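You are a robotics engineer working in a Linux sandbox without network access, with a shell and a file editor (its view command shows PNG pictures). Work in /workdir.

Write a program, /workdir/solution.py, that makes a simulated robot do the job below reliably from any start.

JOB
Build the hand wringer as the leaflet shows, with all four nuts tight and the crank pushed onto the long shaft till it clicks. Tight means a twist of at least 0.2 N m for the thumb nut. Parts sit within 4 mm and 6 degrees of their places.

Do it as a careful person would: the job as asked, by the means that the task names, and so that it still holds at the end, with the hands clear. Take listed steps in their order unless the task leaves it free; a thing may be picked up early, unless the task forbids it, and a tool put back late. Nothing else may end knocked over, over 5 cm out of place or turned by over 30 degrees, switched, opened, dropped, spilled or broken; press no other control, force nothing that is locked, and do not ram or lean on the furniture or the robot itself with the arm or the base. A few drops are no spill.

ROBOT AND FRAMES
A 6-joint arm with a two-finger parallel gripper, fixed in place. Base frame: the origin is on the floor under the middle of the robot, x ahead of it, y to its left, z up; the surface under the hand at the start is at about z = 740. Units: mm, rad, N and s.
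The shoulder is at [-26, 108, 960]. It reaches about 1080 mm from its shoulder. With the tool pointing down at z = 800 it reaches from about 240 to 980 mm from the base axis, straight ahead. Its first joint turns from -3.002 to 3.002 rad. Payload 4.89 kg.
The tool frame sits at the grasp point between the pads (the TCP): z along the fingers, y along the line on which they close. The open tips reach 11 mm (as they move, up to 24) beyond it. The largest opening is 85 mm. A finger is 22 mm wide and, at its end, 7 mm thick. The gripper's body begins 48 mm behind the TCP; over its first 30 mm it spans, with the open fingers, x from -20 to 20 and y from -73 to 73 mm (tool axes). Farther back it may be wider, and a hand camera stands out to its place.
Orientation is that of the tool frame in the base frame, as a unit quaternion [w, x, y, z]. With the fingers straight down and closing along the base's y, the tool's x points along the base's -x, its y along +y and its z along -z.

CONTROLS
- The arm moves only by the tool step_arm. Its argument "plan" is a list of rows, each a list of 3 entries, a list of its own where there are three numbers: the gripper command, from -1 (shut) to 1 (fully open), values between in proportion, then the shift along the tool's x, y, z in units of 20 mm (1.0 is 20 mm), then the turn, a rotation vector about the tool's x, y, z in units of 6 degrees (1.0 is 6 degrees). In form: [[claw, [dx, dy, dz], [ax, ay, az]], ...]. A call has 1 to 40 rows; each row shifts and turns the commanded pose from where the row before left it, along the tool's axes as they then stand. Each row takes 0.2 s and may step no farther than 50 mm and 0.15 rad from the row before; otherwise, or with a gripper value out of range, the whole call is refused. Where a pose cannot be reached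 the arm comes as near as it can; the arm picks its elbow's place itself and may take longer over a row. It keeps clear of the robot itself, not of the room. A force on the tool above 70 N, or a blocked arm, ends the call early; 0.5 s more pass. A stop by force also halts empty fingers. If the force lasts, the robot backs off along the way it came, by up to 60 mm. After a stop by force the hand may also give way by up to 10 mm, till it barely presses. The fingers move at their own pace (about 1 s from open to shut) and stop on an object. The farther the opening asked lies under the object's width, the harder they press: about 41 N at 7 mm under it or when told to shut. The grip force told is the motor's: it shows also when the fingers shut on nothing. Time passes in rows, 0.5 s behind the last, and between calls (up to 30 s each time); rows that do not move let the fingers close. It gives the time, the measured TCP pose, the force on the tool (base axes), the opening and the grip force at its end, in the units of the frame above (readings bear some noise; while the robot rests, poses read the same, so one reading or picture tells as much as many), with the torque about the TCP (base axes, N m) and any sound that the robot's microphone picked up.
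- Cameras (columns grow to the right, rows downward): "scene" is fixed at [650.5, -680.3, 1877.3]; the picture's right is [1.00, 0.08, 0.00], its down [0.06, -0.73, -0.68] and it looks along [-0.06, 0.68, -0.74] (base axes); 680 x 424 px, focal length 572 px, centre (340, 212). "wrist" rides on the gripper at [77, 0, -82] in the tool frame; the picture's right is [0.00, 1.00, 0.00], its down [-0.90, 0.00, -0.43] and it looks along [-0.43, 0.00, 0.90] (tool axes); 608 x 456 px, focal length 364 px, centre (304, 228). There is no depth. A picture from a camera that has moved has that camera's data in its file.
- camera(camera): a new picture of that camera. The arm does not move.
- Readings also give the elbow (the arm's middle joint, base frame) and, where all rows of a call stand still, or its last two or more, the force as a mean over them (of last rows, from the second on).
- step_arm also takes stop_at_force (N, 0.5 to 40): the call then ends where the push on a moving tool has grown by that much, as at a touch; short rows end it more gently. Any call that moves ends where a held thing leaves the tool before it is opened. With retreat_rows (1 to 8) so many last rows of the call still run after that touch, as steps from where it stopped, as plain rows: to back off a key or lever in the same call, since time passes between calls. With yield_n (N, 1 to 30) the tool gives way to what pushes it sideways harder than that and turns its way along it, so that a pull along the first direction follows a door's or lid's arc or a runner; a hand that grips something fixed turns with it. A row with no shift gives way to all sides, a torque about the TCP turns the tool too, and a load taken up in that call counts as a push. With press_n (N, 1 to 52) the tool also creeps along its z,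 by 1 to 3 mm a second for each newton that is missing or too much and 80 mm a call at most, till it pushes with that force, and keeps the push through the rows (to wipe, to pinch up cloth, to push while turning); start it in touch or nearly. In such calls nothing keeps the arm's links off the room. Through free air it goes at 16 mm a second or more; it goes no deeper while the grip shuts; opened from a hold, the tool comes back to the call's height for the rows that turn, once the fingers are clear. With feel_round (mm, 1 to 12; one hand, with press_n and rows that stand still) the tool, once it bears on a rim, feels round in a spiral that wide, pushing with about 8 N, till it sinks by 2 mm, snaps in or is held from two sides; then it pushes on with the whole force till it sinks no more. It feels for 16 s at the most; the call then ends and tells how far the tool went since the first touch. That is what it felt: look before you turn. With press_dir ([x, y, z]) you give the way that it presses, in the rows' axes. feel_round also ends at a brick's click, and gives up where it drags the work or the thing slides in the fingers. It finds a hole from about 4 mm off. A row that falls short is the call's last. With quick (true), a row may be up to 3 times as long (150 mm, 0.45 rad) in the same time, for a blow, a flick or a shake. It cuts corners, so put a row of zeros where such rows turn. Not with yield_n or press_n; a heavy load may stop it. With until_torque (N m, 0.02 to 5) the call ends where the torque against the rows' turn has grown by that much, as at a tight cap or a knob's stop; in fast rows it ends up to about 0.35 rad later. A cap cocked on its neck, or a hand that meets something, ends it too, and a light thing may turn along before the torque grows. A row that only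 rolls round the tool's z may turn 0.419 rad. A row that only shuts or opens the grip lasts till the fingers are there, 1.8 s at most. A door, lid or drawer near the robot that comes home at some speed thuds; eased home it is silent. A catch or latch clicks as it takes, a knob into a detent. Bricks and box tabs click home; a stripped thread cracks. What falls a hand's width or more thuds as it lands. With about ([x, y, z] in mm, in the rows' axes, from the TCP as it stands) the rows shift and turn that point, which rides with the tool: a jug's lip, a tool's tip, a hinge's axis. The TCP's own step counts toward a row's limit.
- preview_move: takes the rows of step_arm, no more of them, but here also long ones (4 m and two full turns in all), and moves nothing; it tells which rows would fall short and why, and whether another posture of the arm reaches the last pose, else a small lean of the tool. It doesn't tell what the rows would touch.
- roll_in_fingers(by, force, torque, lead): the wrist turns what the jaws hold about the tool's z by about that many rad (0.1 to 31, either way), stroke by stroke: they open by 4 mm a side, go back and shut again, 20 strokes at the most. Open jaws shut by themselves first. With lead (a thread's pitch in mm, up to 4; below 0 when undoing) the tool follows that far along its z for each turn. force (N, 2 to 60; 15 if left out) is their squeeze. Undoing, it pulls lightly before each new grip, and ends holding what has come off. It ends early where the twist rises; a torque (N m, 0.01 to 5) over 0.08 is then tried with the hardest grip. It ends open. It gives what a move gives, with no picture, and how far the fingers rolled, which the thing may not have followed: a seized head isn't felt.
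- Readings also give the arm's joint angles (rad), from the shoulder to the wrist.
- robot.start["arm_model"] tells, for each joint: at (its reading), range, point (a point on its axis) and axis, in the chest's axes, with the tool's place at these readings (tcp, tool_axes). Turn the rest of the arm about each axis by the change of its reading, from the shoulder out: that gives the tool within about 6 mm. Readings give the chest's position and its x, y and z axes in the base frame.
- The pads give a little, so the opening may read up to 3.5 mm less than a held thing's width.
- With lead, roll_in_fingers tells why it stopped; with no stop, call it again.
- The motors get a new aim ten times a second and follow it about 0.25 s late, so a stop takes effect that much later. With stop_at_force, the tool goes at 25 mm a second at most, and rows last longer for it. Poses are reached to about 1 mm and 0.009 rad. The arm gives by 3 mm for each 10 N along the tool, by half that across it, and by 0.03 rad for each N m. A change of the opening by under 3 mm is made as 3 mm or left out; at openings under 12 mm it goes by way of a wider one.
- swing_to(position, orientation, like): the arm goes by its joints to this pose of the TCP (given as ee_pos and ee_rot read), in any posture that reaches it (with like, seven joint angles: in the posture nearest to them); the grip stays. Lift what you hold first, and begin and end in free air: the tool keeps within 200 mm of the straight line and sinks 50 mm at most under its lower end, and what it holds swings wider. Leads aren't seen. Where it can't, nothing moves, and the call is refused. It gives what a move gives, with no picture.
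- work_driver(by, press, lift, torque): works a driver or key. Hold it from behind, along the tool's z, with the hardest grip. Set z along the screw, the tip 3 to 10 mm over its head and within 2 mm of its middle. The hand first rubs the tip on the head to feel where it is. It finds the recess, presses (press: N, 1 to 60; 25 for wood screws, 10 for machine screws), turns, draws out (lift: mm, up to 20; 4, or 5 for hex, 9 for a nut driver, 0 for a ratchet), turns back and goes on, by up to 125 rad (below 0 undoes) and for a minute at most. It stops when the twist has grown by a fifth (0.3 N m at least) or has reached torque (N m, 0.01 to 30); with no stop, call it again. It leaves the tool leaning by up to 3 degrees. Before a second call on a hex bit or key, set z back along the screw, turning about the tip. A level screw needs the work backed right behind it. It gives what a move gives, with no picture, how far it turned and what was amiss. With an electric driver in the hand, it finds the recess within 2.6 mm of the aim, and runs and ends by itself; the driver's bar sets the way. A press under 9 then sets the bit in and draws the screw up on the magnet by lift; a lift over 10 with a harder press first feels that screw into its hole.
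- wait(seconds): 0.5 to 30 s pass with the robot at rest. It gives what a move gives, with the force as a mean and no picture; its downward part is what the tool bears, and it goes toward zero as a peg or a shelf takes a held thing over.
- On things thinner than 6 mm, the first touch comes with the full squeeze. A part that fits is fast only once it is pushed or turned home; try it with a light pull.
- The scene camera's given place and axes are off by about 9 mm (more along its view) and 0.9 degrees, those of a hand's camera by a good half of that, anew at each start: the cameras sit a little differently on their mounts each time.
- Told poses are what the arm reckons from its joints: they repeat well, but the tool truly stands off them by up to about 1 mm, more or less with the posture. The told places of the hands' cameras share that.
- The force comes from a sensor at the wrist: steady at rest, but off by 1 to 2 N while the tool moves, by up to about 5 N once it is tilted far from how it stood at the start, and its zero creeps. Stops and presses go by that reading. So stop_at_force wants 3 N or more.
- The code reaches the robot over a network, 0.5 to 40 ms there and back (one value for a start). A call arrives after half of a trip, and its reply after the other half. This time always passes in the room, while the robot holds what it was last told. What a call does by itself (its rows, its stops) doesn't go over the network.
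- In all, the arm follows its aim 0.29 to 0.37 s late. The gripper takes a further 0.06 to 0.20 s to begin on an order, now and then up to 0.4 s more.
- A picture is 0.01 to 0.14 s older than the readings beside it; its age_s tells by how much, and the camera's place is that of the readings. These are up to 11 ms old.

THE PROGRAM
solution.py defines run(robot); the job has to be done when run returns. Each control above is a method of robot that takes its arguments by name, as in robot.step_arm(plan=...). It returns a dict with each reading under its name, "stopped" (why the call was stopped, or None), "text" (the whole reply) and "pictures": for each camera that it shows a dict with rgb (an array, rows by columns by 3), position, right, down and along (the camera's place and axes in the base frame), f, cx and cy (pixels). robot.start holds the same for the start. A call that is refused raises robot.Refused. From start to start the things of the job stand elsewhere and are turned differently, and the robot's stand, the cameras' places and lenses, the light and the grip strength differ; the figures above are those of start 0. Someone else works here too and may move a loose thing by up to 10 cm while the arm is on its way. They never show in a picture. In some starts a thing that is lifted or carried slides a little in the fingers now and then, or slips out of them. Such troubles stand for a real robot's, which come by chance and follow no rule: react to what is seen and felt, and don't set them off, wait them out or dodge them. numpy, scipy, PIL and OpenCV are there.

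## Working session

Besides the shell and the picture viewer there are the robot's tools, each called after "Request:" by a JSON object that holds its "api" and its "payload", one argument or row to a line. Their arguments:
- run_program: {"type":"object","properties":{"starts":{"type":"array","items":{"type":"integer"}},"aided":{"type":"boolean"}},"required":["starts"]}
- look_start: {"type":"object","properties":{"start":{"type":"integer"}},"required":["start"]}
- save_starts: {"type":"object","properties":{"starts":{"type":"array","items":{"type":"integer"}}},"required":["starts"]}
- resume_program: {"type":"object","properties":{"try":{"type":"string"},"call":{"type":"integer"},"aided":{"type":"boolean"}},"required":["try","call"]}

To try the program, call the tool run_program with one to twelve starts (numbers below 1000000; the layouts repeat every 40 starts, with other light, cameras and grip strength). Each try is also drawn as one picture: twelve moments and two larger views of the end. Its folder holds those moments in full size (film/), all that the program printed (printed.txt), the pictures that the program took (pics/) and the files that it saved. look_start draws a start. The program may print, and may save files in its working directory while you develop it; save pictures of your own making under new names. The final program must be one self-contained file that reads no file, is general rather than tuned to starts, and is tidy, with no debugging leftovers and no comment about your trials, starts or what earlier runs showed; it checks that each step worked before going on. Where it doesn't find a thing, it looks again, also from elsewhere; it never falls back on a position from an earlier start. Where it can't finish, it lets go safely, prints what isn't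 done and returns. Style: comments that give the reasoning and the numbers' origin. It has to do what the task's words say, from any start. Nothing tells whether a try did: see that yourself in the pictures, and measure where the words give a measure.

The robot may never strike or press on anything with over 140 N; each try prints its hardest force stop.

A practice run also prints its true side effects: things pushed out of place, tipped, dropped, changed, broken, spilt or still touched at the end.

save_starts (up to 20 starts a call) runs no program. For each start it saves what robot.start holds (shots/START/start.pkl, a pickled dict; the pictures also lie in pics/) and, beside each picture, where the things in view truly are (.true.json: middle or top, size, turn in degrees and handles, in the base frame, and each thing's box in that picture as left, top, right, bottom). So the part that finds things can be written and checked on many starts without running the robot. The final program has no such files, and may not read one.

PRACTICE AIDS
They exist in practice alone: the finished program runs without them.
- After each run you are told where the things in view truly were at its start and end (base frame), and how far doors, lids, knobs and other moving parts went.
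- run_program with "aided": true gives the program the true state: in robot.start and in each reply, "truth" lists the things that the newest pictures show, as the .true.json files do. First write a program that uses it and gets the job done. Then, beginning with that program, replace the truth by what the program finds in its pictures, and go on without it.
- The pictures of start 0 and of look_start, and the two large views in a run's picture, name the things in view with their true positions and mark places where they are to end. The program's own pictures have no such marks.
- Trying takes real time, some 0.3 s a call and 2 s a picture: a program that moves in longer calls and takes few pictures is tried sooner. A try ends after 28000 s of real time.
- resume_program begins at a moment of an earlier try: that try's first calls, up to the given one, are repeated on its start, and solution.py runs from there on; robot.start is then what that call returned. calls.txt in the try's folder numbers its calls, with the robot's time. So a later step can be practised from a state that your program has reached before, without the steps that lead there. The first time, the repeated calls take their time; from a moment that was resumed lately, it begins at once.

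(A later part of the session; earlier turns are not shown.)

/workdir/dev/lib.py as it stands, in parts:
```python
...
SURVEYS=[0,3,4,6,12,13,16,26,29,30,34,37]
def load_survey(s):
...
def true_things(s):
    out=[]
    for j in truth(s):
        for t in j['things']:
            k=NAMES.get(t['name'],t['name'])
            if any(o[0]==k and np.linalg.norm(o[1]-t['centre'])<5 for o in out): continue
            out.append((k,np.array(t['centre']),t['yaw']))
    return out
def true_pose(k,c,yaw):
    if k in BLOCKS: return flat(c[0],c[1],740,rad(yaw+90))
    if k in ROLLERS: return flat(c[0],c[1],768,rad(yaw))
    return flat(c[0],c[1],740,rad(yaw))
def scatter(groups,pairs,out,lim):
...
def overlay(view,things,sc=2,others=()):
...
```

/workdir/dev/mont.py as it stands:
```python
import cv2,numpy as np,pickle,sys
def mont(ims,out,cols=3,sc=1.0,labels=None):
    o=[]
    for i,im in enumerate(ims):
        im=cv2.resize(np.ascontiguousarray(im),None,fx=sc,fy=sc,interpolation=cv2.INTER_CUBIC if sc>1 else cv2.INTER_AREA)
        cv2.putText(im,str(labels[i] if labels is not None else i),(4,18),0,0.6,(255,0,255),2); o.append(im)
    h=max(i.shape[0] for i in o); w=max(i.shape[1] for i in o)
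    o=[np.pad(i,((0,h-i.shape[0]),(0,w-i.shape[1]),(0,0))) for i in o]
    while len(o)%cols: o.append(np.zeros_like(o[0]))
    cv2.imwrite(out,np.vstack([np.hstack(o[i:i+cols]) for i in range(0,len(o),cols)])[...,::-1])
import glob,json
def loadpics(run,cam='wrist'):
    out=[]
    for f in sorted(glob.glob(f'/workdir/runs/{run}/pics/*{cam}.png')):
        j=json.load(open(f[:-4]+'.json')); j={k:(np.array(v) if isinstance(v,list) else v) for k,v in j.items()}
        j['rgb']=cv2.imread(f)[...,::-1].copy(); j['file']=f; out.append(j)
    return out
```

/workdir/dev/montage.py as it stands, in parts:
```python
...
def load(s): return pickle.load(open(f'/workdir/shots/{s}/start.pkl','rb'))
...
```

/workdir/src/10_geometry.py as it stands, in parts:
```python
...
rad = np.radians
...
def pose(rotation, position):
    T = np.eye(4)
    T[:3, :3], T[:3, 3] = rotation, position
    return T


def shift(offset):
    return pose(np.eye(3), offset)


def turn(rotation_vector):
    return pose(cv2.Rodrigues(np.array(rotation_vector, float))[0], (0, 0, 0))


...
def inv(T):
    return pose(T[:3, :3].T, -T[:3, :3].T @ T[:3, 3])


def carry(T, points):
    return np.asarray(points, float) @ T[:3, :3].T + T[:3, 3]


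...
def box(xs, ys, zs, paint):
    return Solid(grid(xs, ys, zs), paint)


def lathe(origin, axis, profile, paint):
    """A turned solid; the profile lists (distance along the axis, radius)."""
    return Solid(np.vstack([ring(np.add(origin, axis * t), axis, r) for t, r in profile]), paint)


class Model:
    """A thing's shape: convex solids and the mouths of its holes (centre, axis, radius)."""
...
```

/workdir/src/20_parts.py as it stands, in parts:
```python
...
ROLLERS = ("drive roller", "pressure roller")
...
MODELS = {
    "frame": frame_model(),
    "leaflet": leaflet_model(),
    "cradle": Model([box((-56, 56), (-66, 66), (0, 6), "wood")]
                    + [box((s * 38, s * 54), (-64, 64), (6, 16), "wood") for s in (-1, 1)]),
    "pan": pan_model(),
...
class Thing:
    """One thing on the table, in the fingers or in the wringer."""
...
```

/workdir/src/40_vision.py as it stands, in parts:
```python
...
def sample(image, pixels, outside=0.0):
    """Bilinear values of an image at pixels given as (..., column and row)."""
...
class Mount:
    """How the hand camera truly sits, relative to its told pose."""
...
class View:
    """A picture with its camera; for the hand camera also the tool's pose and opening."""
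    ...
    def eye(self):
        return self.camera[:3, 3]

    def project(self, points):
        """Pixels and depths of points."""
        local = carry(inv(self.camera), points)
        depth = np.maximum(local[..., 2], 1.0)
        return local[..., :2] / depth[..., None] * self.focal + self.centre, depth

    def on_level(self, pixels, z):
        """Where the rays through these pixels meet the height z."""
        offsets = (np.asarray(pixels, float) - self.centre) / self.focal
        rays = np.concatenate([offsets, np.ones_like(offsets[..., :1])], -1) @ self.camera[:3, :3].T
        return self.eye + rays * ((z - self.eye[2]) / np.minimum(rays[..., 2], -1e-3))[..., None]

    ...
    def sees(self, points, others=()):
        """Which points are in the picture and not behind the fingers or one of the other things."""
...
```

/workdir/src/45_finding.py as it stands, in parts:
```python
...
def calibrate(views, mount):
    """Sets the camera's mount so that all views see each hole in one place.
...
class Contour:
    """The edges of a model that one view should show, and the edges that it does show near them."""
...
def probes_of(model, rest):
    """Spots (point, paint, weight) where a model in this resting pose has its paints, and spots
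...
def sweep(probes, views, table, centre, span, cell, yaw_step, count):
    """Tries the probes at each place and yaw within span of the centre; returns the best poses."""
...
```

```bash
cd /workdir/dev && cat ba0.py | head -50; cat tri.py; sed -n 1,40p base.py; cat ../runs/010_start6/printed.txt | head -9
```

```text
import sys; sys.path.insert(0,'/workdir/dev')
from mont import *; from base import *; from holes import *
from scipy.optimize import least_squares
S=loadpics('007_start5')[1:]+loadpics('008_start5')[1:]+loadpics('005_start5')[1:]
T=json.load(open('/workdir/shots/5/pics/000_scene.true.json'))['things']
H=[];names=[]
for t in T:
    c=np.array(t['centre']); a=np.radians(t['yaw']); ex=np.array([np.cos(a),np.sin(a),0]); ey=np.array([-ex[1],ex[0],0]); n=t['name']
    top={'lower bearing block':758,'middle bearing block':784,'upper bearing block':758,'rubber buffer':760,'thumb nut':756,'top bar':752}.get(n)
    if top is None: continue
    c[2]=top
    L=[c+24*ey,c-24*ey] if 'block' in n else [c+i*120*ex+j*24*ey for i in (-1,1) for j in (-1,1)] if n=='top bar' else [c]
    H+=L; names+=[n]*len(L)
H=np.array(H)
def cam(p,x):
    R=np.stack([p['right'],p['down'],p['along']],1); u,_,vt=np.linalg.svd(R); R=u@vt
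    return p['position']+R@x[:3],R@Rot.from_rotvec(x[3:6]).as_matrix()
def proj(p,x,P):
    o,R=cam(p,x); q=(P-o)@R; n=q[:,:2]/q[:,2:]; r2=(n**2).sum(1,keepdims=True)
    return n*(1+x[7]*r2)*p['f']*(1+x[6])+[p['cx']-.5,p['cy']-.5],q[:,2]
D=[find_holes(p['rgb']) for p in S]
x=np.zeros(8); x[0]=-9; P=H.copy()
for gate in (12,8,5,3,2):
    obs=[]
    for i,p in enumerate(S):
        if not len(D[i]): continue
        uv,z=proj(p,x,P)
        for j in range(len(H)):
            d=np.linalg.norm(D[i][:,:2]-uv[j],axis=1)*z[j]/364; k=d.argmin()
            if z[j]>0 and d[k]<gate and 3<D[i][k,2]*z[j]/364<6.5: obs.append((i,j,*D[i][k,:3]))
    obs=np.array(obs); I=obs[:,0].astype(int); J=obs[:,1].astype(int)
    def res(v):
        x=v[:8]; P=v[8:].reshape(-1,3); r=[]
        for i in np.unique(I):
            m=I==i; uv,z=proj(S[i],x,P[J[m]]); r.append(((uv-obs[m,2:4])*z[:,None]/364).ravel())
        return np.concatenate(r+[(P-H).ravel()*(0.01 if gate<6 else 1)])
    o=least_squares(res,np.r_[x,P.ravel()],loss='soft_l1',f_scale=0.5,x_scale='jac'); x=o.x[:8]; P=o.x[8:].reshape(-1,3)
    print(gate,len(obs),np.round(x,4),np.sqrt(np.mean(o.fun[:2*len(obs)]**2)))
r=o.fun[:2*len(obs)].reshape(-1,2)
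for i in np.unique(I): print(i,(I==i).sum(),np.round(r[I==i].mean(0),2),np.round(r[I==i].std(0),2),end=' | ')
print()
for j in range(len(H)):
    m=J==j; rad=[obs[k,4]*proj(S[I[k]],x,P[j:j+1])[1][0]/364 for k in np.nonzero(m)[0]]
    print(names[j],m.sum(),np.round(P[j],1),np.round(P[j]-H[j],1),np.round(np.min(rad),2) if rad else '', np.round(np.linalg.norm(P[j]-P[j-1]),2))
pickle.dump((x,S),open('/workdir/dev/ba0.pkl','wb'))
import sys; sys.path.insert(0,'/workdir/dev')
from mont import *; from base import *
X,S=pickle.load(open('/workdir/dev/ba0.pkl','rb'))
def cam(p,x=X):
    R=np.stack([p['right'],p['down'],p['along']],1); u,_,vt=np.linalg.svd(R); R=u@vt
    return p['position']+R@x[:3],R@Rot.from_rotvec(x[3:6]).as_matrix()
def proj(p,P):
    o,R=cam(p); q=(np.atleast_2d(P)-o)@R; return q[:,:2]/q[:,2:]*364+[303.5,227.5]
def rayc(i,u,v):
    o,R=cam(S[i]); d=R@[(u-303.5)/364,(v-227.5)/364,1]; return o,d/np.linalg.norm(d)
def tri(*obs):
    A=0;b=0
    for i,u,v in obs:
        o,d=rayc(i,u,v); M=np.eye(3)-np.outer(d,d); A=A+M; b=b+M@o
    P=np.linalg.solve(A,b); return np.round(P,1),[round(float(np.linalg.norm(proj(S[i],P)[0]-[u,v])),1) for i,u,v in obs]
def atz(i,u,v,z):
    o,d=rayc(i,u,v); return np.round(o+d*(z-o[2])/d[2],1)
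def ortho(i,c,ex,ey,w,h,sc):
    xs,ys=np.meshgrid(np.arange(-w/2,w/2,1/sc),np.arange(-h/2,h/2,1/sc))
    P=np.array(c)+xs[...,None]*np.array(ex)+ys[...,None]*np.array(ey)
    uv=proj(S[i],P.reshape(-1,3)).reshape(*xs.shape,2).astype(np.float32)
    im=cv2.remap(S[i]['rgb'],uv[...,0],uv[...,1],cv2.INTER_CUBIC)
    im=(255*(im/255.)**0.7).astype(np.uint8)
    for k in range(-200,201,10):
        a=int((k+w/2)*sc); b=int((k+h/2)*sc); L=12 if k%50==0 else 6
        cv2.line(im,(a,0),(a,L),(255,0,0)); cv2.line(im,(0,b),(L,b),(255,0,0))
    return im
import numpy as np, cv2, time, pickle
from scipy.spatial.transform import Rotation as Rot
def q2R(q): return Rot.from_quat([q[1],q[2],q[3],q[0]]).as_matrix()
def R2q(R):
    q=Rot.from_matrix(R).as_quat(); return [q[3],q[0],q[1],q[2]]
def Rz(a): return Rot.from_rotvec([0,0,a]).as_matrix()
DOWN=np.array([[-1,0,0],[0,1,0],[0,0,-1.]])
CAMP=np.array([77,0,-82.]); CAMR=np.array([[0,1,0],[-0.902,0,-0.431],[-0.431,0,0.902]]).T
def ray(pic,u,v):
    d=np.array(pic['right'])*(u-pic['cx'])/pic['f']+np.array(pic['down'])*(v-pic['cy'])/pic['f']+np.array(pic['along'])
    return d/np.linalg.norm(d)
def onz(pic,u,v,z):
    d=ray(pic,u,v); p=np.array(pic['position']); return p+d*(z-p[2])/d[2]
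class Arm:
    def __init__(s,robot):
        s.r=robot; s.upd(robot.start); s.g=1.0
    def upd(s,o):
        s.o=o; s.p=np.array(o['ee_pos'],float); s.R=q2R(o['ee_rot']); return o
    def rows(s,p0,R0,p,R,step=45,ast=0.14):
        rv=Rot.from_matrix(R0.T@R).as_rotvec()
        n=max(1,int(np.ceil(max(np.linalg.norm(p-p0)/step,np.linalg.norm(rv)/ast))))
        out=[];Rc=R0.copy()
        for i in range(n):
            out.append([s.g,list(Rc.T@(p-p0)/n/20),list(rv/n/np.radians(6))])
            Rc=Rc@Rot.from_rotvec(rv/n).as_matrix()
        return out
    def go(s,p,R=None,step=45,**kw):
        R=s.R if R is None else R
        rows=s.rows(s.p,s.R,np.array(p,float),R,step)
        for i in range(0,len(rows),40):
            o=s.upd(s.r.step_arm(plan=rows[i:i+40],**kw))
        return o
    def look(s,target,dist,az,el):
        # camera looks at target from direction az (heading of view), el (down angle)
        a=np.array([np.cos(az)*np.cos(el),np.sin(az)*np.cos(el),-np.sin(el)])
        r=np.array([-np.sin(az),np.cos(az),0]); d=np.cross(a,r)
        Rc=np.stack([r,d,a],1); R=Rc@CAMR.T
        u,_,vt=np.linalg.svd(R); R=u@vt
        p=np.array(target)-a*dist-R@CAMP
        return p,R
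(np.float32(0.7008138), np.float64(590.0), np.float64(-435.0), 90)
0 -60 0 75 430 True 9 [0.56  0.003]
-330 -60 0 75 430 True 11 [0.671 0.004]
-180 -120 0 75 430 True 12 [0.209 0.005]
40 60 0 75 430 True 11 [0.668 0.005]
330 -120 0 65 430 True 31 [0.393 0.002]
330 130 -20 55 470 True 12 [0.593 0.006]
250 -40 0 75 430 True 18 [0.503 0.004]
```

View /workdir/view/f6.png

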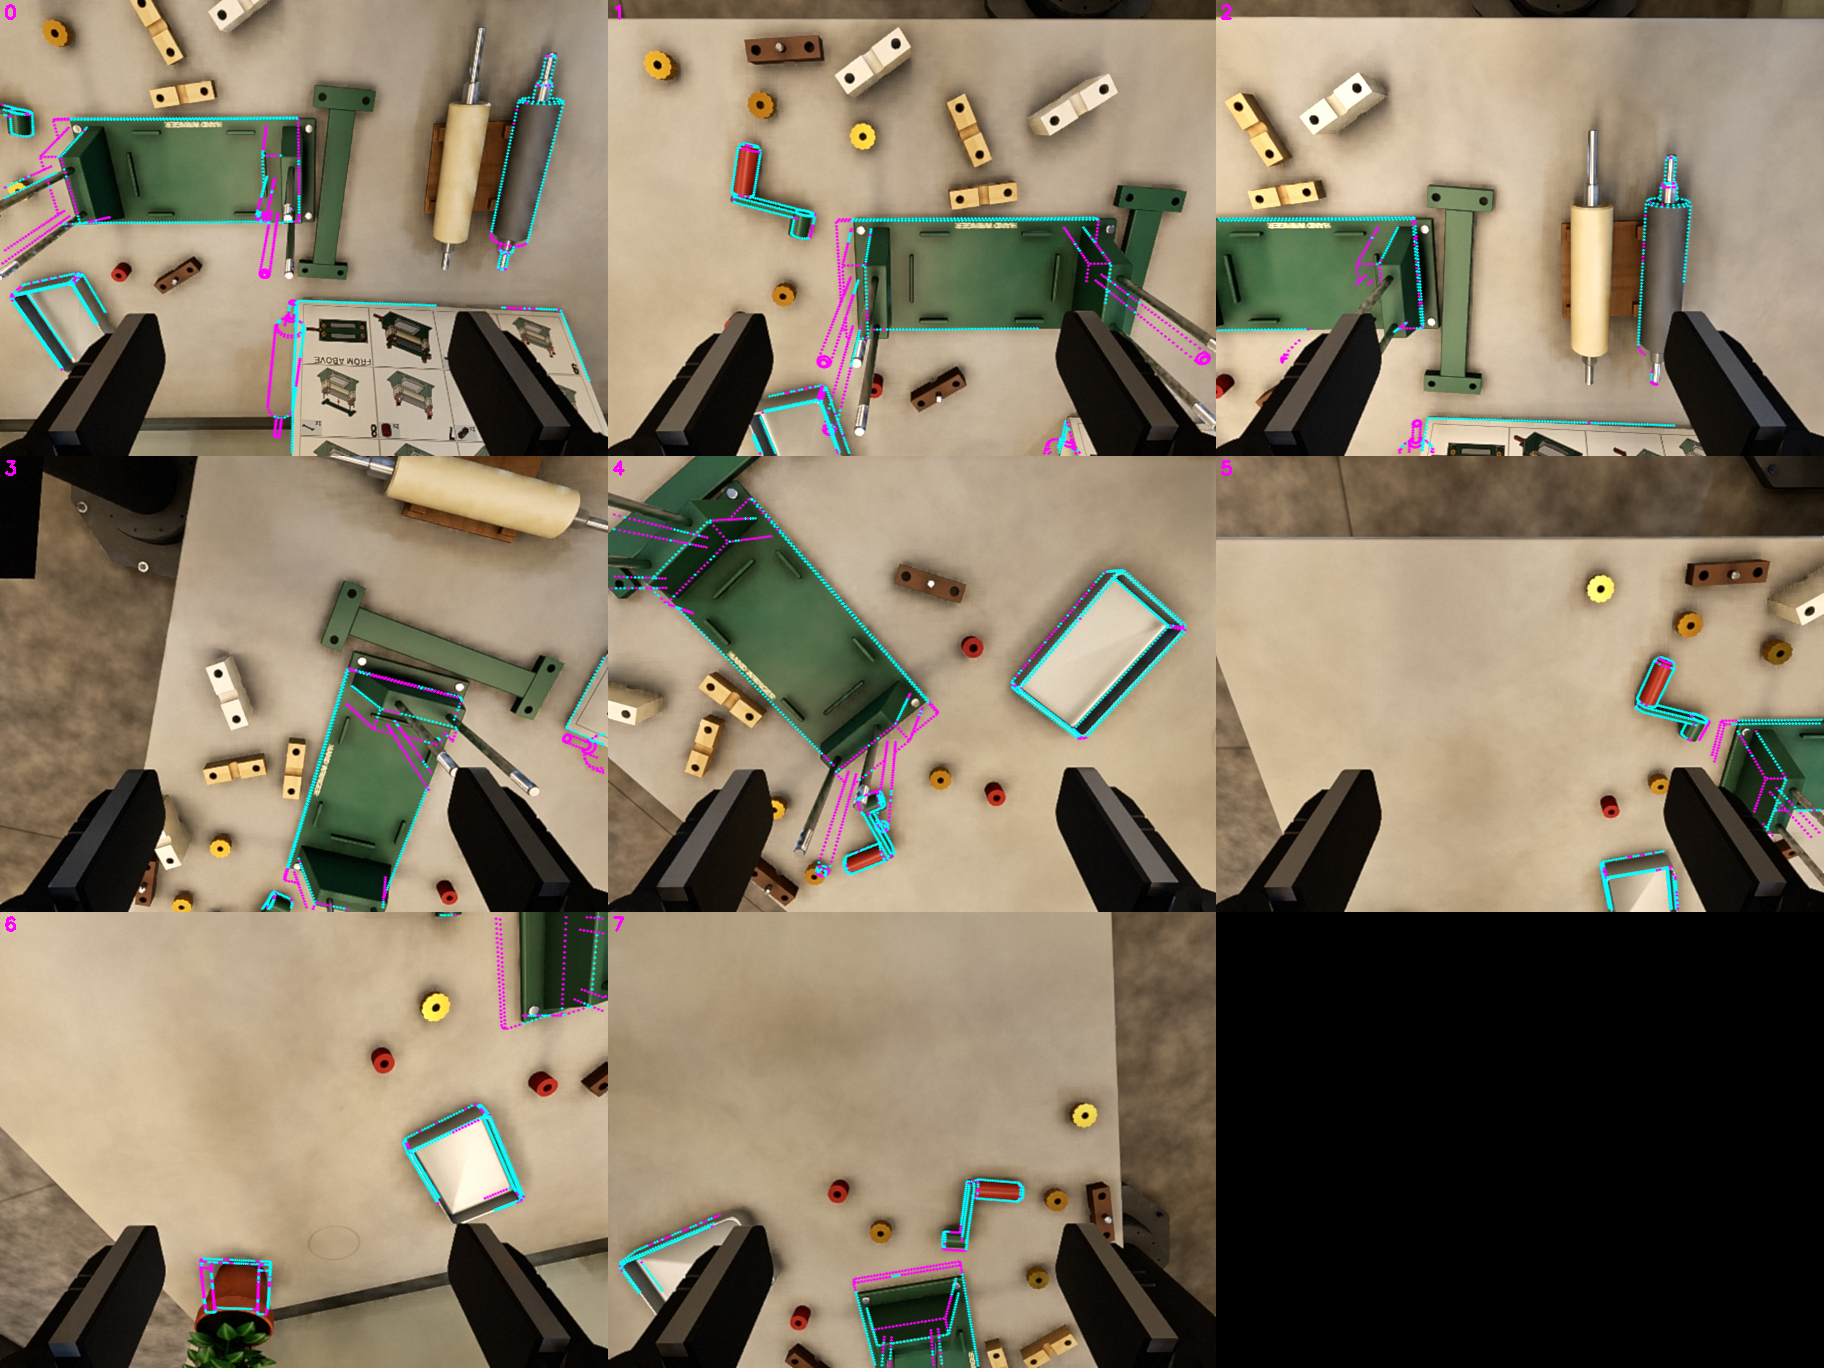

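```bash
cd /workdir/dev && cat >> lib.py <<'EOF'
def closeups():
    x,S=pickle.load(open('/workdir/dev/ba0.pkl','rb')); m=Mount(); m.error=shift(x[:3])@turn(x[3:6])
    nominal=None; vs=[]
    for p in S:
        v=View(p,m); v.tool=v.told@inv(NOMINAL); v.opening=85; vs.append(v)
    return vs,m
_st=pickle.load(open('/workdir/shots/5/start.pkl','rb')); _w,_x,_y,_z=_st['ee_rot']
NOMINAL=inv(pose(Rotation.from_quat([_x,_y,_z,_w]).as_matrix(),_st['ee_pos']))@View(_st['pictures']['wrist']).told
EOF
cat > t6.py <<'EOF'
from lib import *
vs,m=closeups()
mont([v.rgb for v in vs],'/workdir/view/cu.png',7,0.45)
rows={}
for s in SURVEYS:
    F,vs,m,st=load_survey(s); table,mis=calibrate(vs,m)
    for k,c,yaw in true_things(s):
        if k in ROLLERS:
            T=true_pose(k,c,yaw); P=carry(T,[(x,22*np.sin(a),22*np.cos(a)) for x in (-60,0,60) for a in (-0.9,-0.4,0,0.4,0.9)])
            for v in vs:
                ok=v.sees(P)
                rows.setdefault(k,[]).extend(sample(v.colours,v.project(P[ok])[0]))
                if k=='drive roller':
                    Q=carry(T,[(x,y,-28) for x in (-100,100,-200) for y in (-40,40)]); ok=v.sees(Q)
                    rows.setdefault('table',[]).extend(sample(v.colours,v.project(Q[ok])[0]))
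scatter(rows,[(0,1),(0,2),(1,2)],'/workdir/view/col.png',[(-0.55,0.55),(-0.55,0.7),(-1.6,0.7)])
EOF
python t6.py
```

```text
(no output)
```

View /workdir/view/col.png

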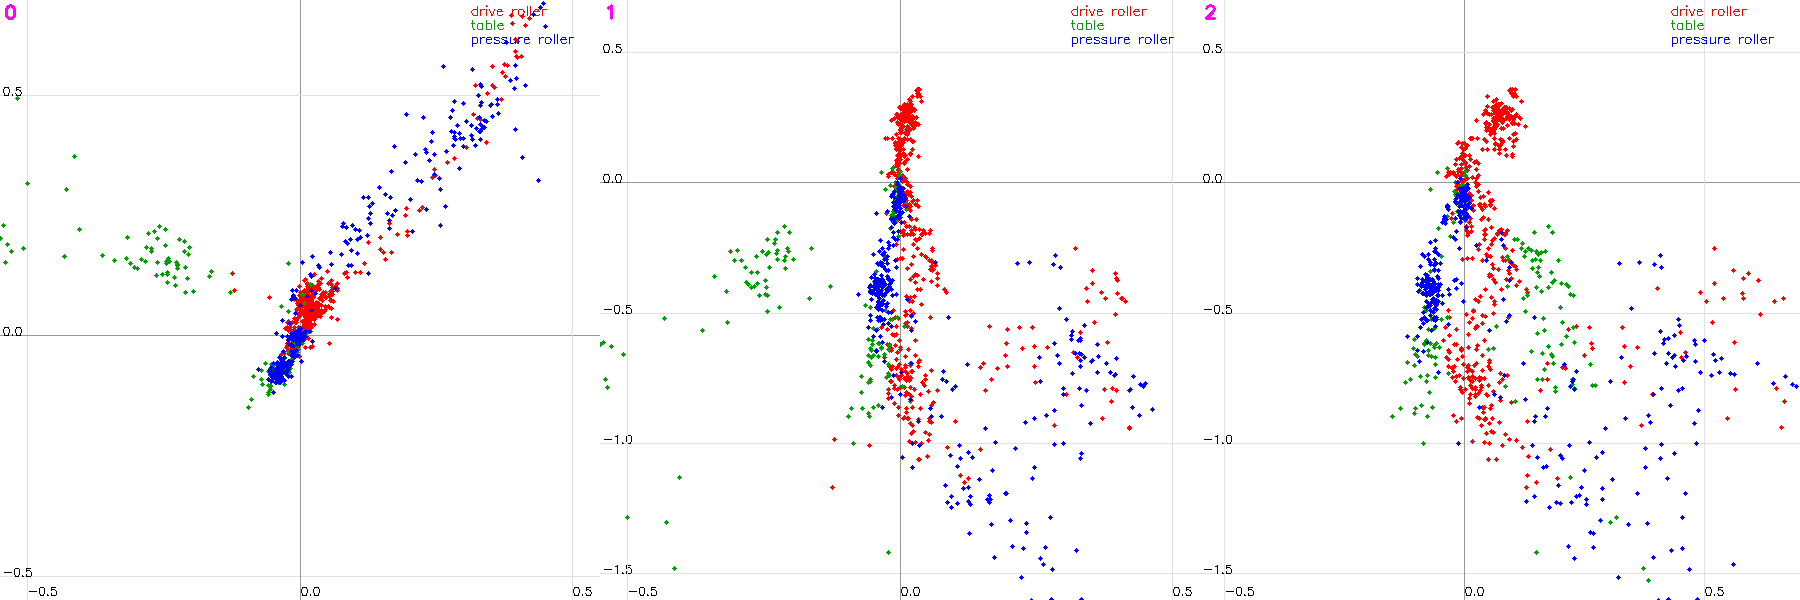

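View /workdir/view/cu.png

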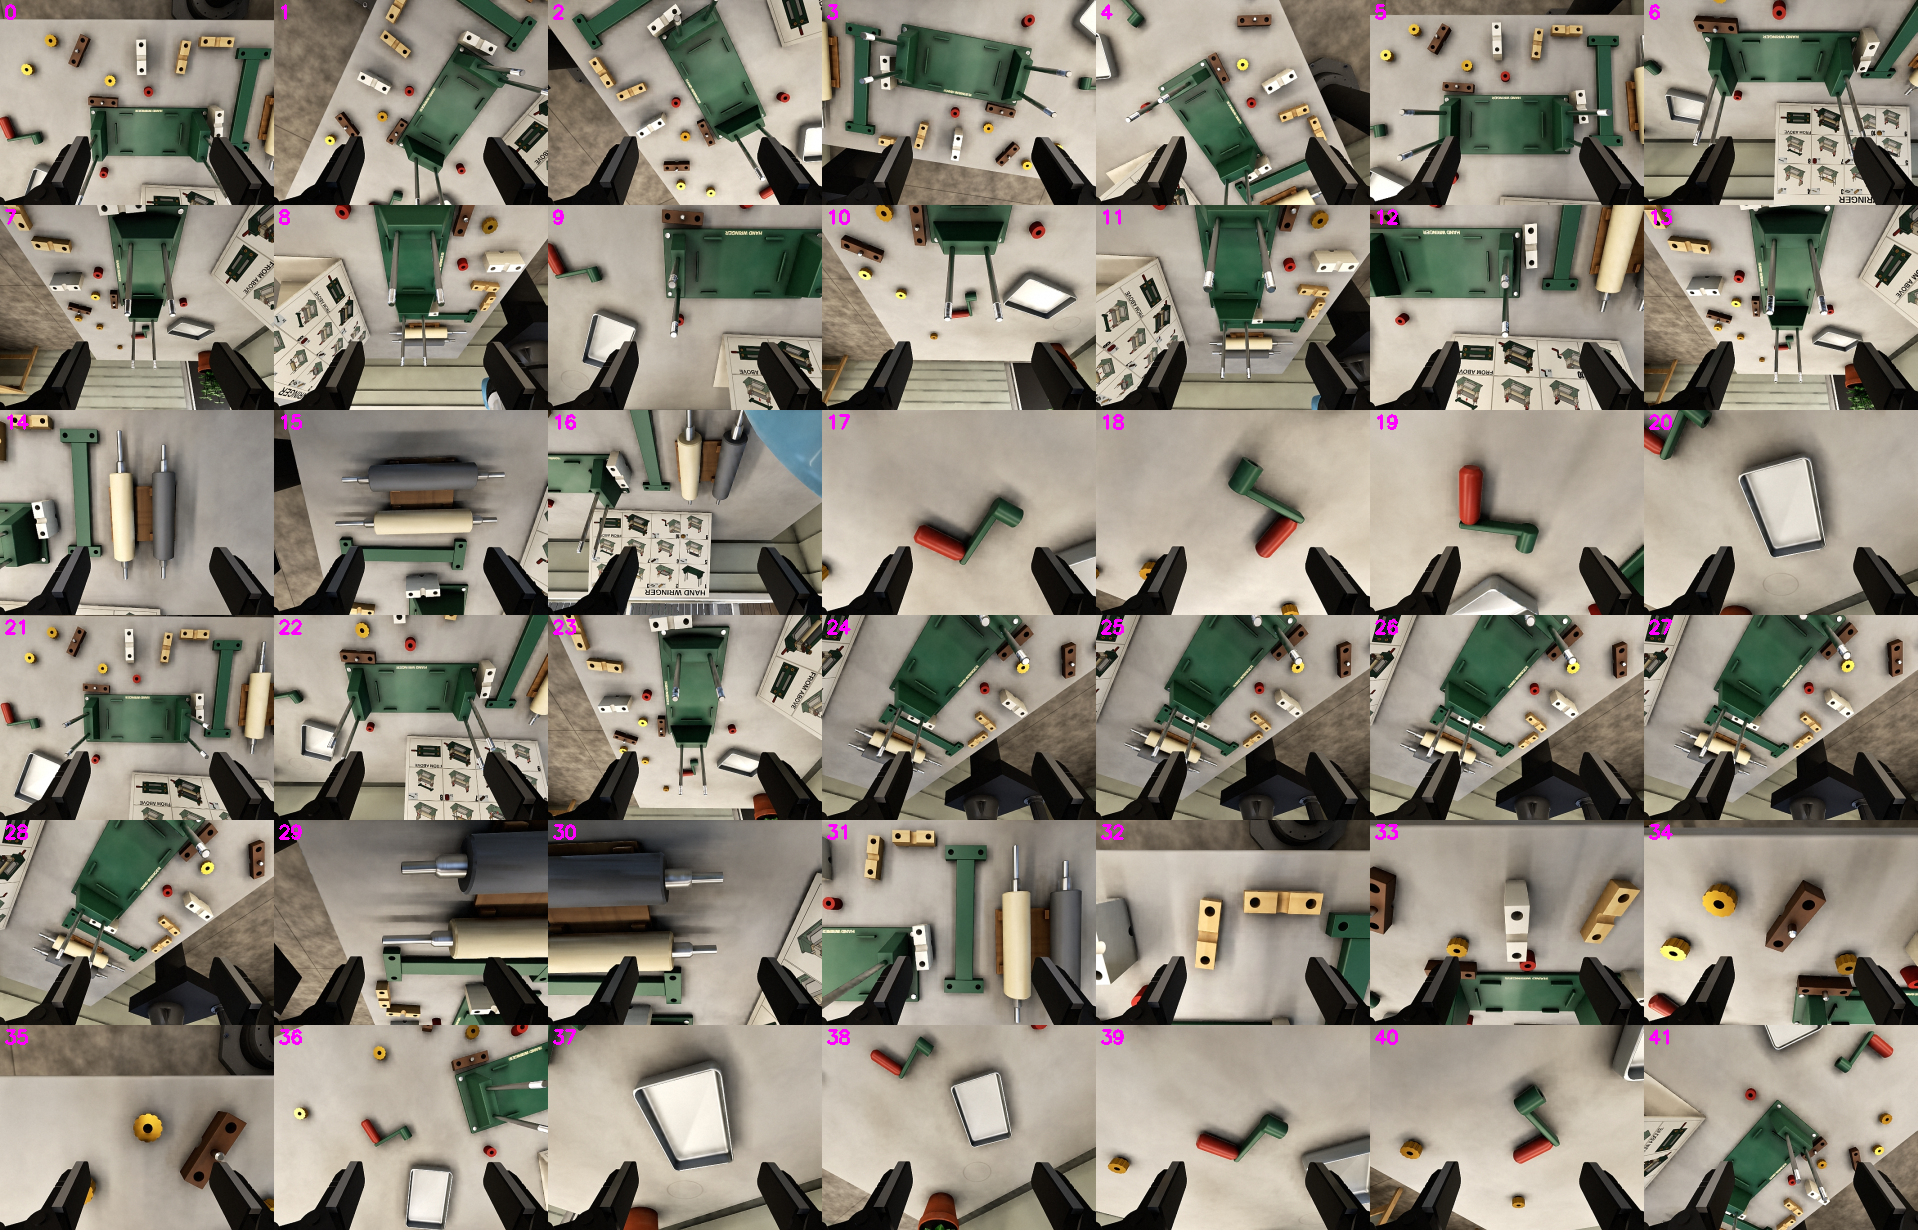

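```bash
cd /workdir/dev && sed -i 's/if k in ROLLERS: return flat(c\[0\],c\[1\],768,rad(yaw))/if k in ROLLERS: return flat(c[0],c[1],768,rad(yaw+90))/' lib.py && python t6.py && cat > t7.py <<'EOF'
from lib import *
vs,m=closeups(); table=740
def best(k,views,rests,centre,span=150):
    c=[]
    for rest in rests:
        for sc,T in sweep(probes_of(MODELS[k],rest),views,table,centre,span,3,rad(3),4):
            T2,e=fit(MODELS[k],T@rest,views,reach=4,axes=inv(rest),freedom=(10,10,2,0.02,0.02,0.2)); c.append((e,sc,T2))
    c.sort(key=lambda a:-a[0]); print(k,[(round(a,2),round(b,2)) for a,b,_ in c[:4]],c[0][2][:3,3],c[0][2][2,:3]); return Thing(k,c[0][2])
tr={k:c for k,c,y in true_things(5)}; print(tr['drive roller'],tr['pressure roller'],tr['pan'])
R=[vs[i] for i in (14,15,29,30,31)]
d=best('drive roller',R,[shift(Z*28)],tr['drive roller']); p=best('pressure roller',R,[shift(Z*28)],tr['pressure roller']); print(d.middle)
pan=best('pan',[vs[i] for i in (20,37,38,36,9)],[np.eye(4)],tr['pan'])
cr=best('crank',[vs[i] for i in (17,18,19,39,40)],[shift(Z*11)@turn(X*a) for a in (np.pi/2,-np.pi/2)],vs[17].on_level((304,260),750))
def crop(v,th,sc=3,size=(300,200),c=None):
    im=overlay(v,th,sc,th); c=c or v.project(th[0].middle)[0]; x=int(np.clip(c[0]-size[0]/2,0,608-size[0])); y=int(np.clip(c[1]-size[1]/2,0,456-size[1]))
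    return im[y*sc:(y+size[1])*sc,x*sc:(x+size[0])*sc]
mont([crop(vs[29],[d,p],c=(370,190)),crop(vs[30],[d,p],c=(280,200)),crop(vs[17],[cr]),crop(vs[18],[cr]),crop(vs[37],[pan],2,(450,300)),crop(vs[19],[cr])],'/workdir/view/o.png',2)
EOF
python t7.py
```

```text
[477. -78. 768.] [488.   3. 768.] [ 724. -697.  753.]
drive roller [(np.float64(0.72), np.float32(0.57)), (np.float64(0.66), np.float32(0.56)), (np.float64(0.53), np.float32(0.5)), (np.float64(0.51), np.float32(0.53))] [491.88 -78.91 767.06] [ 0. -0.  1.]
pressure roller [(np.float64(0.68), np.float32(0.61)), (np.float64(0.68), np.float32(0.64)), (np.float64(0.65), np.float32(0.59)), (np.float64(0.45), np.float32(0.58))] [489.15   2.35 766.86] [ 0.   -0.01  1.  ]
[478.39 -79.34 767.08]
pan [(np.float64(0.76), np.float32(0.86)), (np.float64(0.75), np.float32(0.85)), (np.float64(0.6), np.float32(0.59)), (np.float64(0.6), np.float32(0.61))] [ 725.2  -699.11  736.66] [-0.01 -0.01  1.  ]
crank [(np.float64(0.69), np.float32(0.73)), (np.float64(0.41), np.float32(0.45)), (np.float64(0.36), np.float32(0.47)), (np.float64(0.36), np.float32(0.44))] [ 561.82 -690.84  749.86] [0.   1.   0.01]
```

View /workdir/view/o.png

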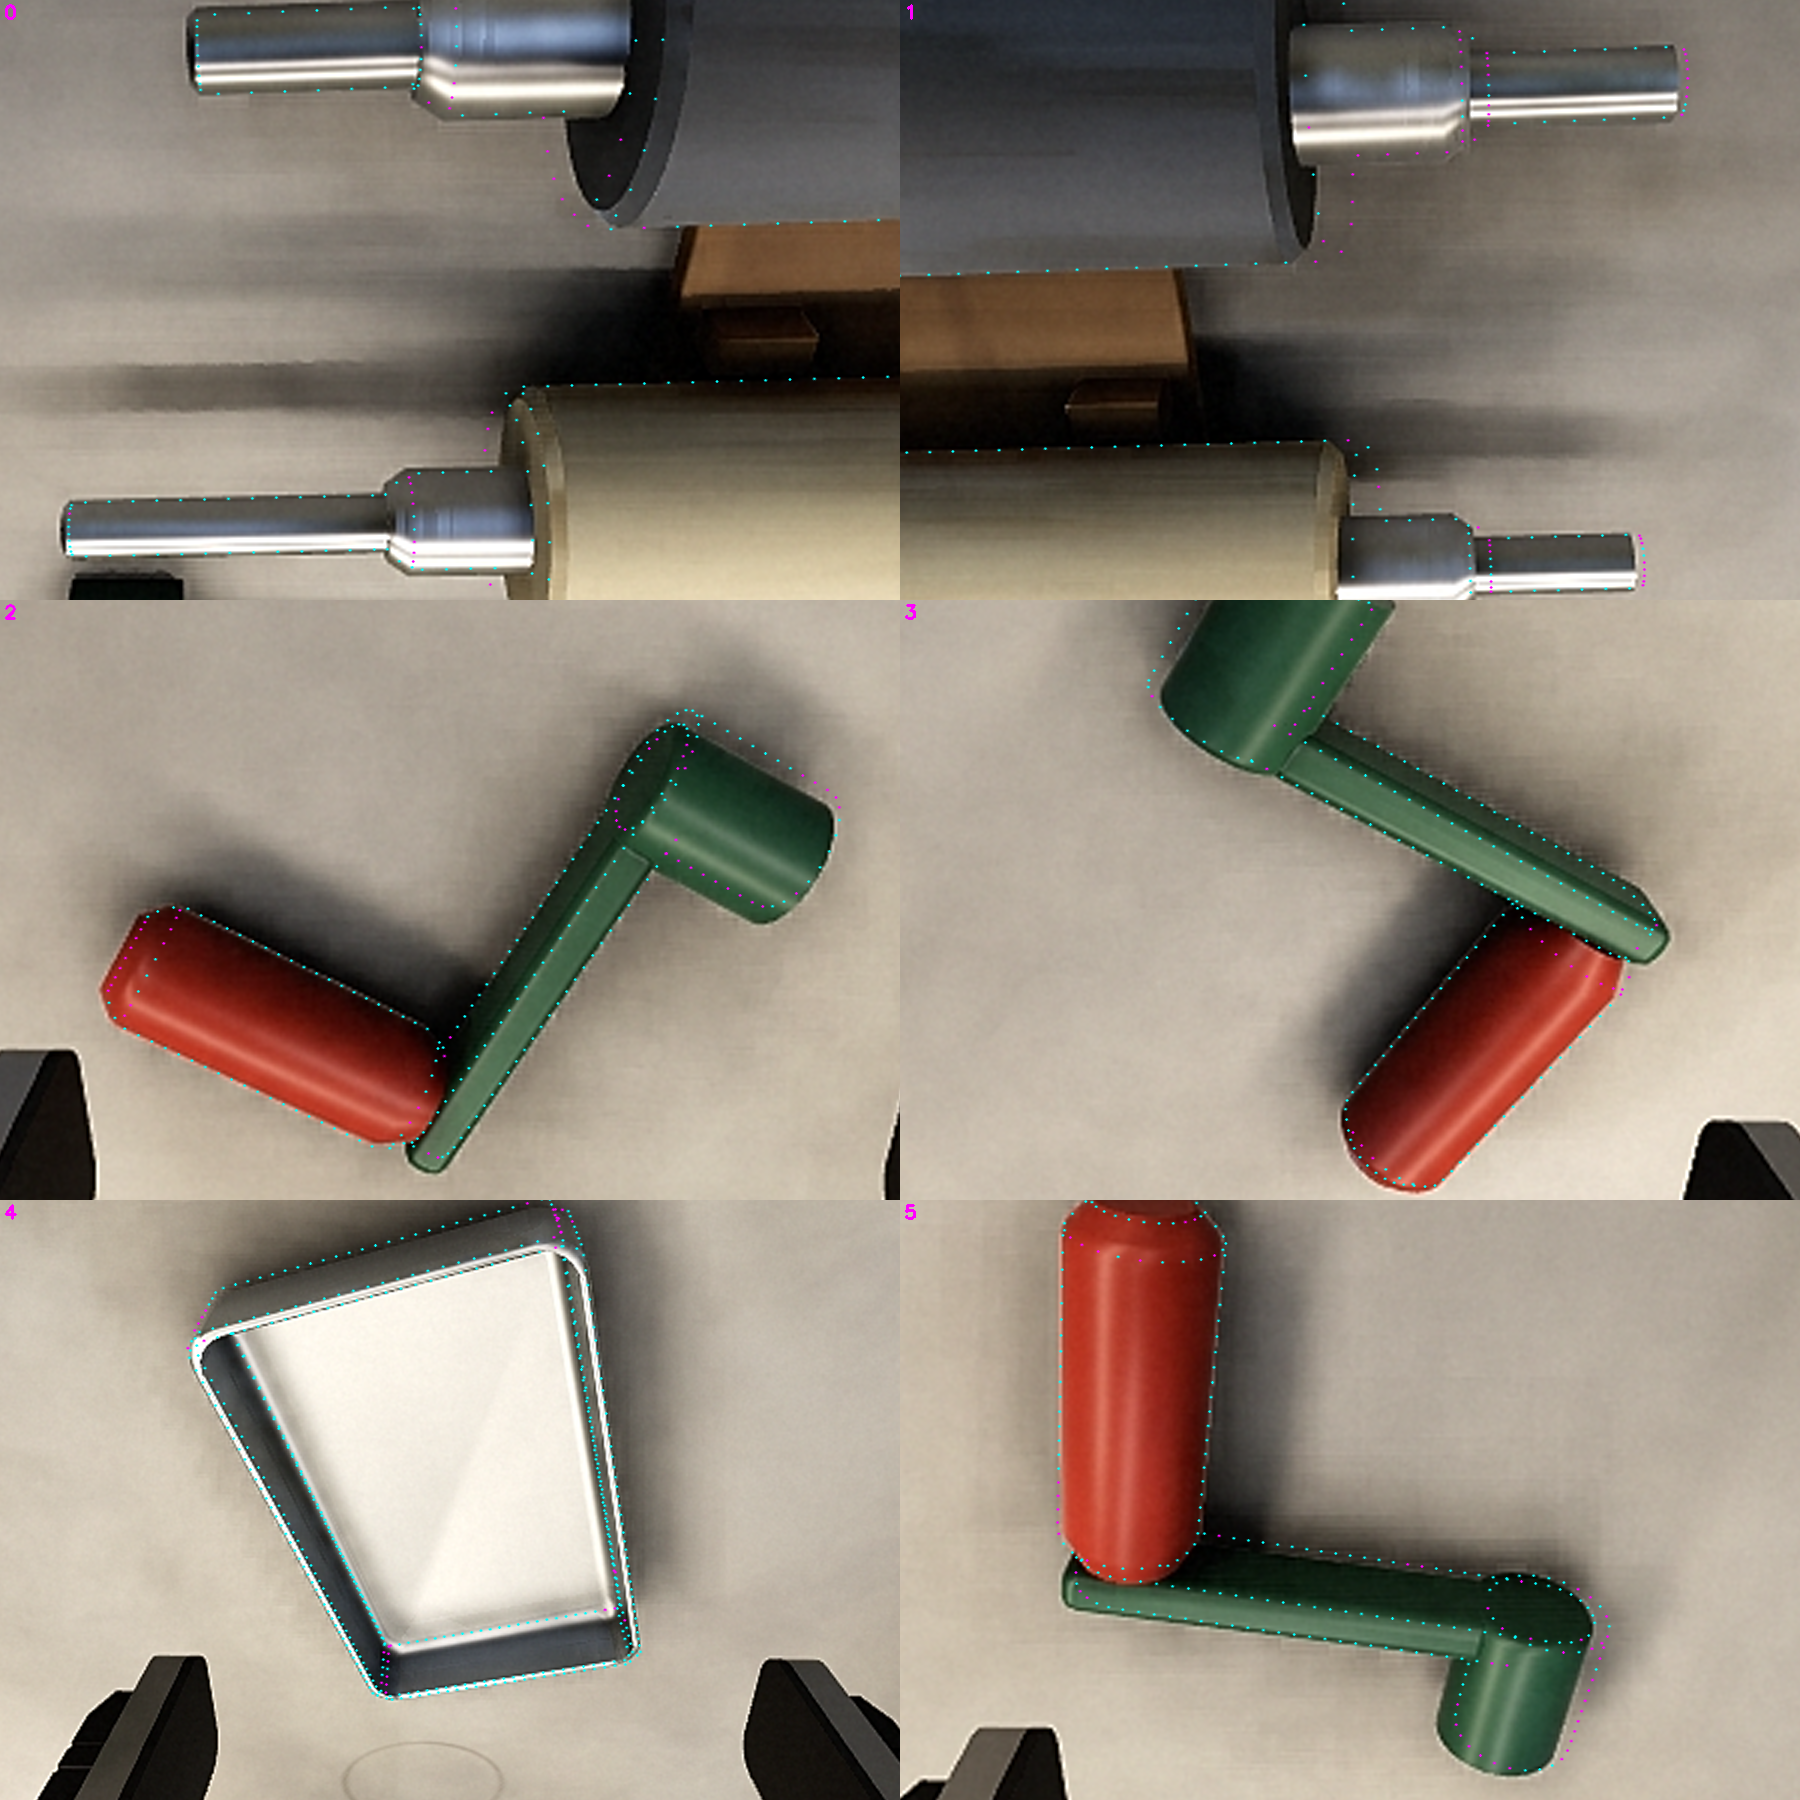

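View /workdir/view/col.png

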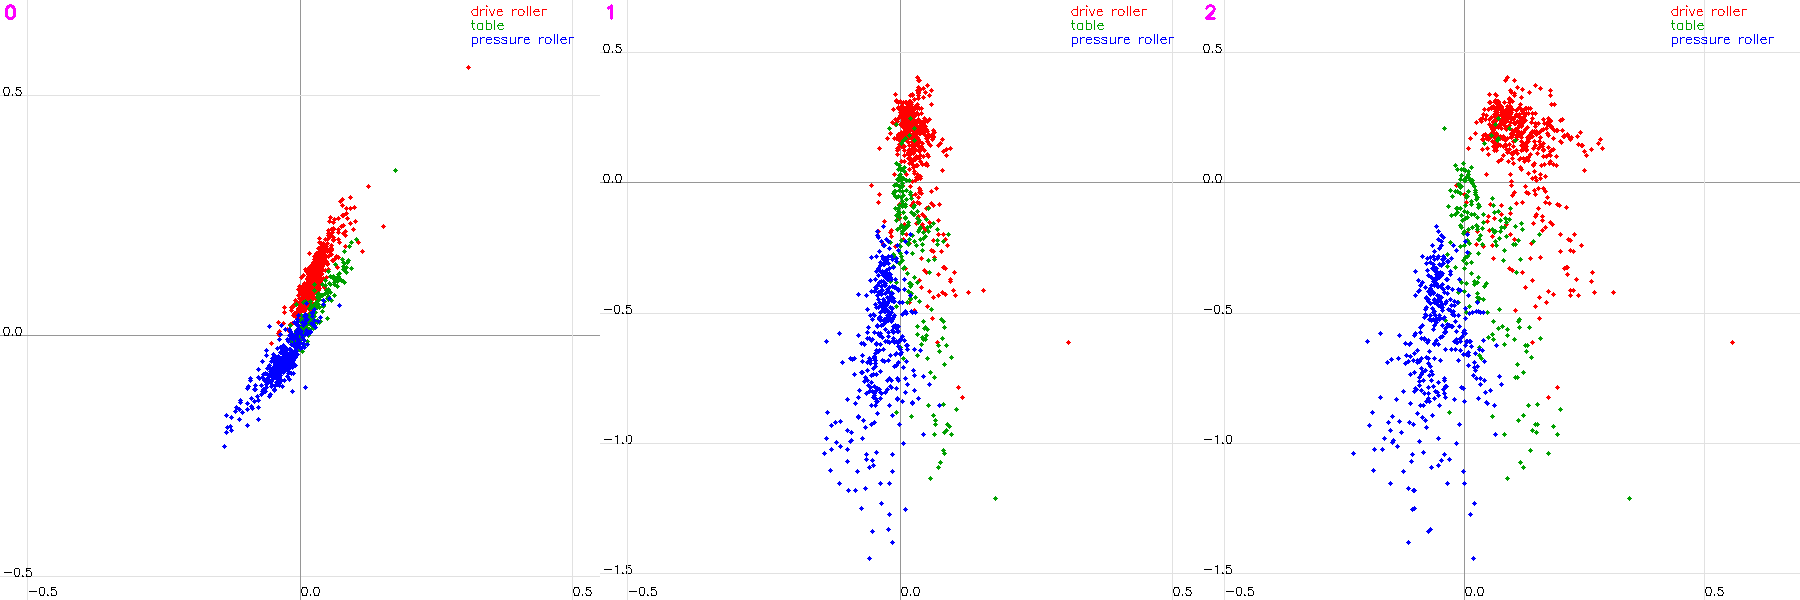

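```bash
cd /workdir/dev && cat > t8.py <<'EOF'
from lib import *
vs,m=closeups(); table=740
def tune(make,p,T,views,free,steps=(1.0,0.5,0.25)):
    def ev(p,T):
        M=make(**p); T,_=fit(M,T,views,reach=0.8,freedom=free)
        cs=[Contour(M,T,v,(),0.5) for v in views]; num=den=0
        for c in cs:
            if len(c.place):
                w=(c.strength*np.exp(-0.5*(c.offset/1.0)**2)).max(1); num+=w@c.weight; den+=c.weight.sum()
        return num/den,T
    best,T=ev(p,T); print('start',round(best,3))
    for st in steps:
        for rep in range(2):
            for k in p:
                for sg in (1,-1):
                    while True:
                        q=dict(p); q[k]+=sg*st; b,T2=ev(q,T)
                        if b>best+2e-4: best,T,p=b,T2,q
                        else: break
    print(round(best,3),p,T[:3,3],T[2,:3]); return make(**p),T
def roller(b=87,ch=2.5,r=22,c0=106,c1=109,cr=8,c1r=5.5,j=4.5,e=135,e2=162):
    o=(0,0,0)
    return Model([lathe(o,X,[(-b,r-ch),(-b+ch,r),(b-ch,r),(b,r-ch)],'cream'),lathe(o,X,[(-c1,c1r),(-c0,cr),(c0,cr),(c1,c1r)],'steel'),lathe(o,X,[(-e,j-1),(-e+1,j),(e2-1,j),(e2,j-1)],'steel')])
def crank(L=26,hr=10.5,th=67,t=6,w=8,ext=8,h0=0.5,h1=60,r=11,ch=4,dz=0):
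    return Model([lathe((0,0,0),X,[(0,hr),(L,hr)],'green'),box((L-t+dz,L+dz),(-w,w),(0,-th-ext),'green'),lathe((L,0,-th),X,[(h0,r-3),(h0+ch,r),(h1-ch,r),(h1,r-3)],'red')],[((0,0,0),-X,4.7)])
def start(k,M,views,rests,centre):
    c=[]
    for rest in rests:
        for sc,T in sweep(probes_of(M,rest),views,table,centre,100,3,rad(3),3):
            T2,e=fit(M,T@rest,views,reach=4,axes=inv(rest),freedom=(10,10,2,0.02,0.02,0.2)); c.append((e,sc,T2))
    return max(c,key=lambda a:a[0])[2]
tr={k:c for k,c,y in true_things(5)}
R=[vs[i] for i in (14,15,29,30,31)]
import inspect
df=lambda f:{k:v.default for k,v in inspect.signature(f).parameters.items()}
M,T=tune(roller,df(roller),start('',roller(),R,[shift(Z*28)],tr['drive roller']),R,(5,5,5,0,0.05,0.05),(0.5,0.25)); d=Thing('drive roller',T); d.model=M
C=[vs[i] for i in (17,18,19,39,40,36)]
M,T=tune(crank,df(crank),start('',crank(),C,[shift(Z*11)@turn(X*a) for a in (np.pi/2,-np.pi/2)],vs[17].on_level((304,260),750)),C,(5,5,5,0.03,0.03,0.03)); cr=Thing('crank',T); cr.model=M
def crop(v,th,sc=3,size=(300,200),c=None):
    im=overlay(v,th,sc,th); c=c or v.project(th[0].middle)[0]; x=int(np.clip(c[0]-size[0]/2,0,608-size[0])); y=int(np.clip(c[1]-size[1]/2,0,456-size[1]))
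    return im[y*sc:(y+size[1])*sc,x*sc:(x+size[0])*sc]
mont([crop(vs[29],[d],c=(370,260)),crop(vs[30],[d],c=(280,260)),crop(vs[17],[cr]),crop(vs[18],[cr],c=(330,200))],'/workdir/view/o.png',2)
EOF
time python t8.py
```

```text
start 0.769
0.854 {'b': 86.0, 'ch': 2.0, 'r': 22.25, 'c0': 106.25, 'c1': 108.75, 'cr': 9.0, 'c1r': 5.5, 'j': 5.0, 'e': 135.5, 'e2': 162} [490.49 -78.99 767.24] [ 0. -0.  1.]
start 0.684
0.84 {'L': 27.25, 'hr': 10.75, 'th': 66.0, 't': 6.5, 'w': 7.0, 'ext': 8.5, 'h0': 0.0, 'h1': 58.5, 'r': 10.5, 'ch': 5.0, 'dz': 0} [ 562.74 -693.19  750.63] [-0.  1. -0.]
real	0m20.561s
user	0m30.051s
sys	0m0.126s
```

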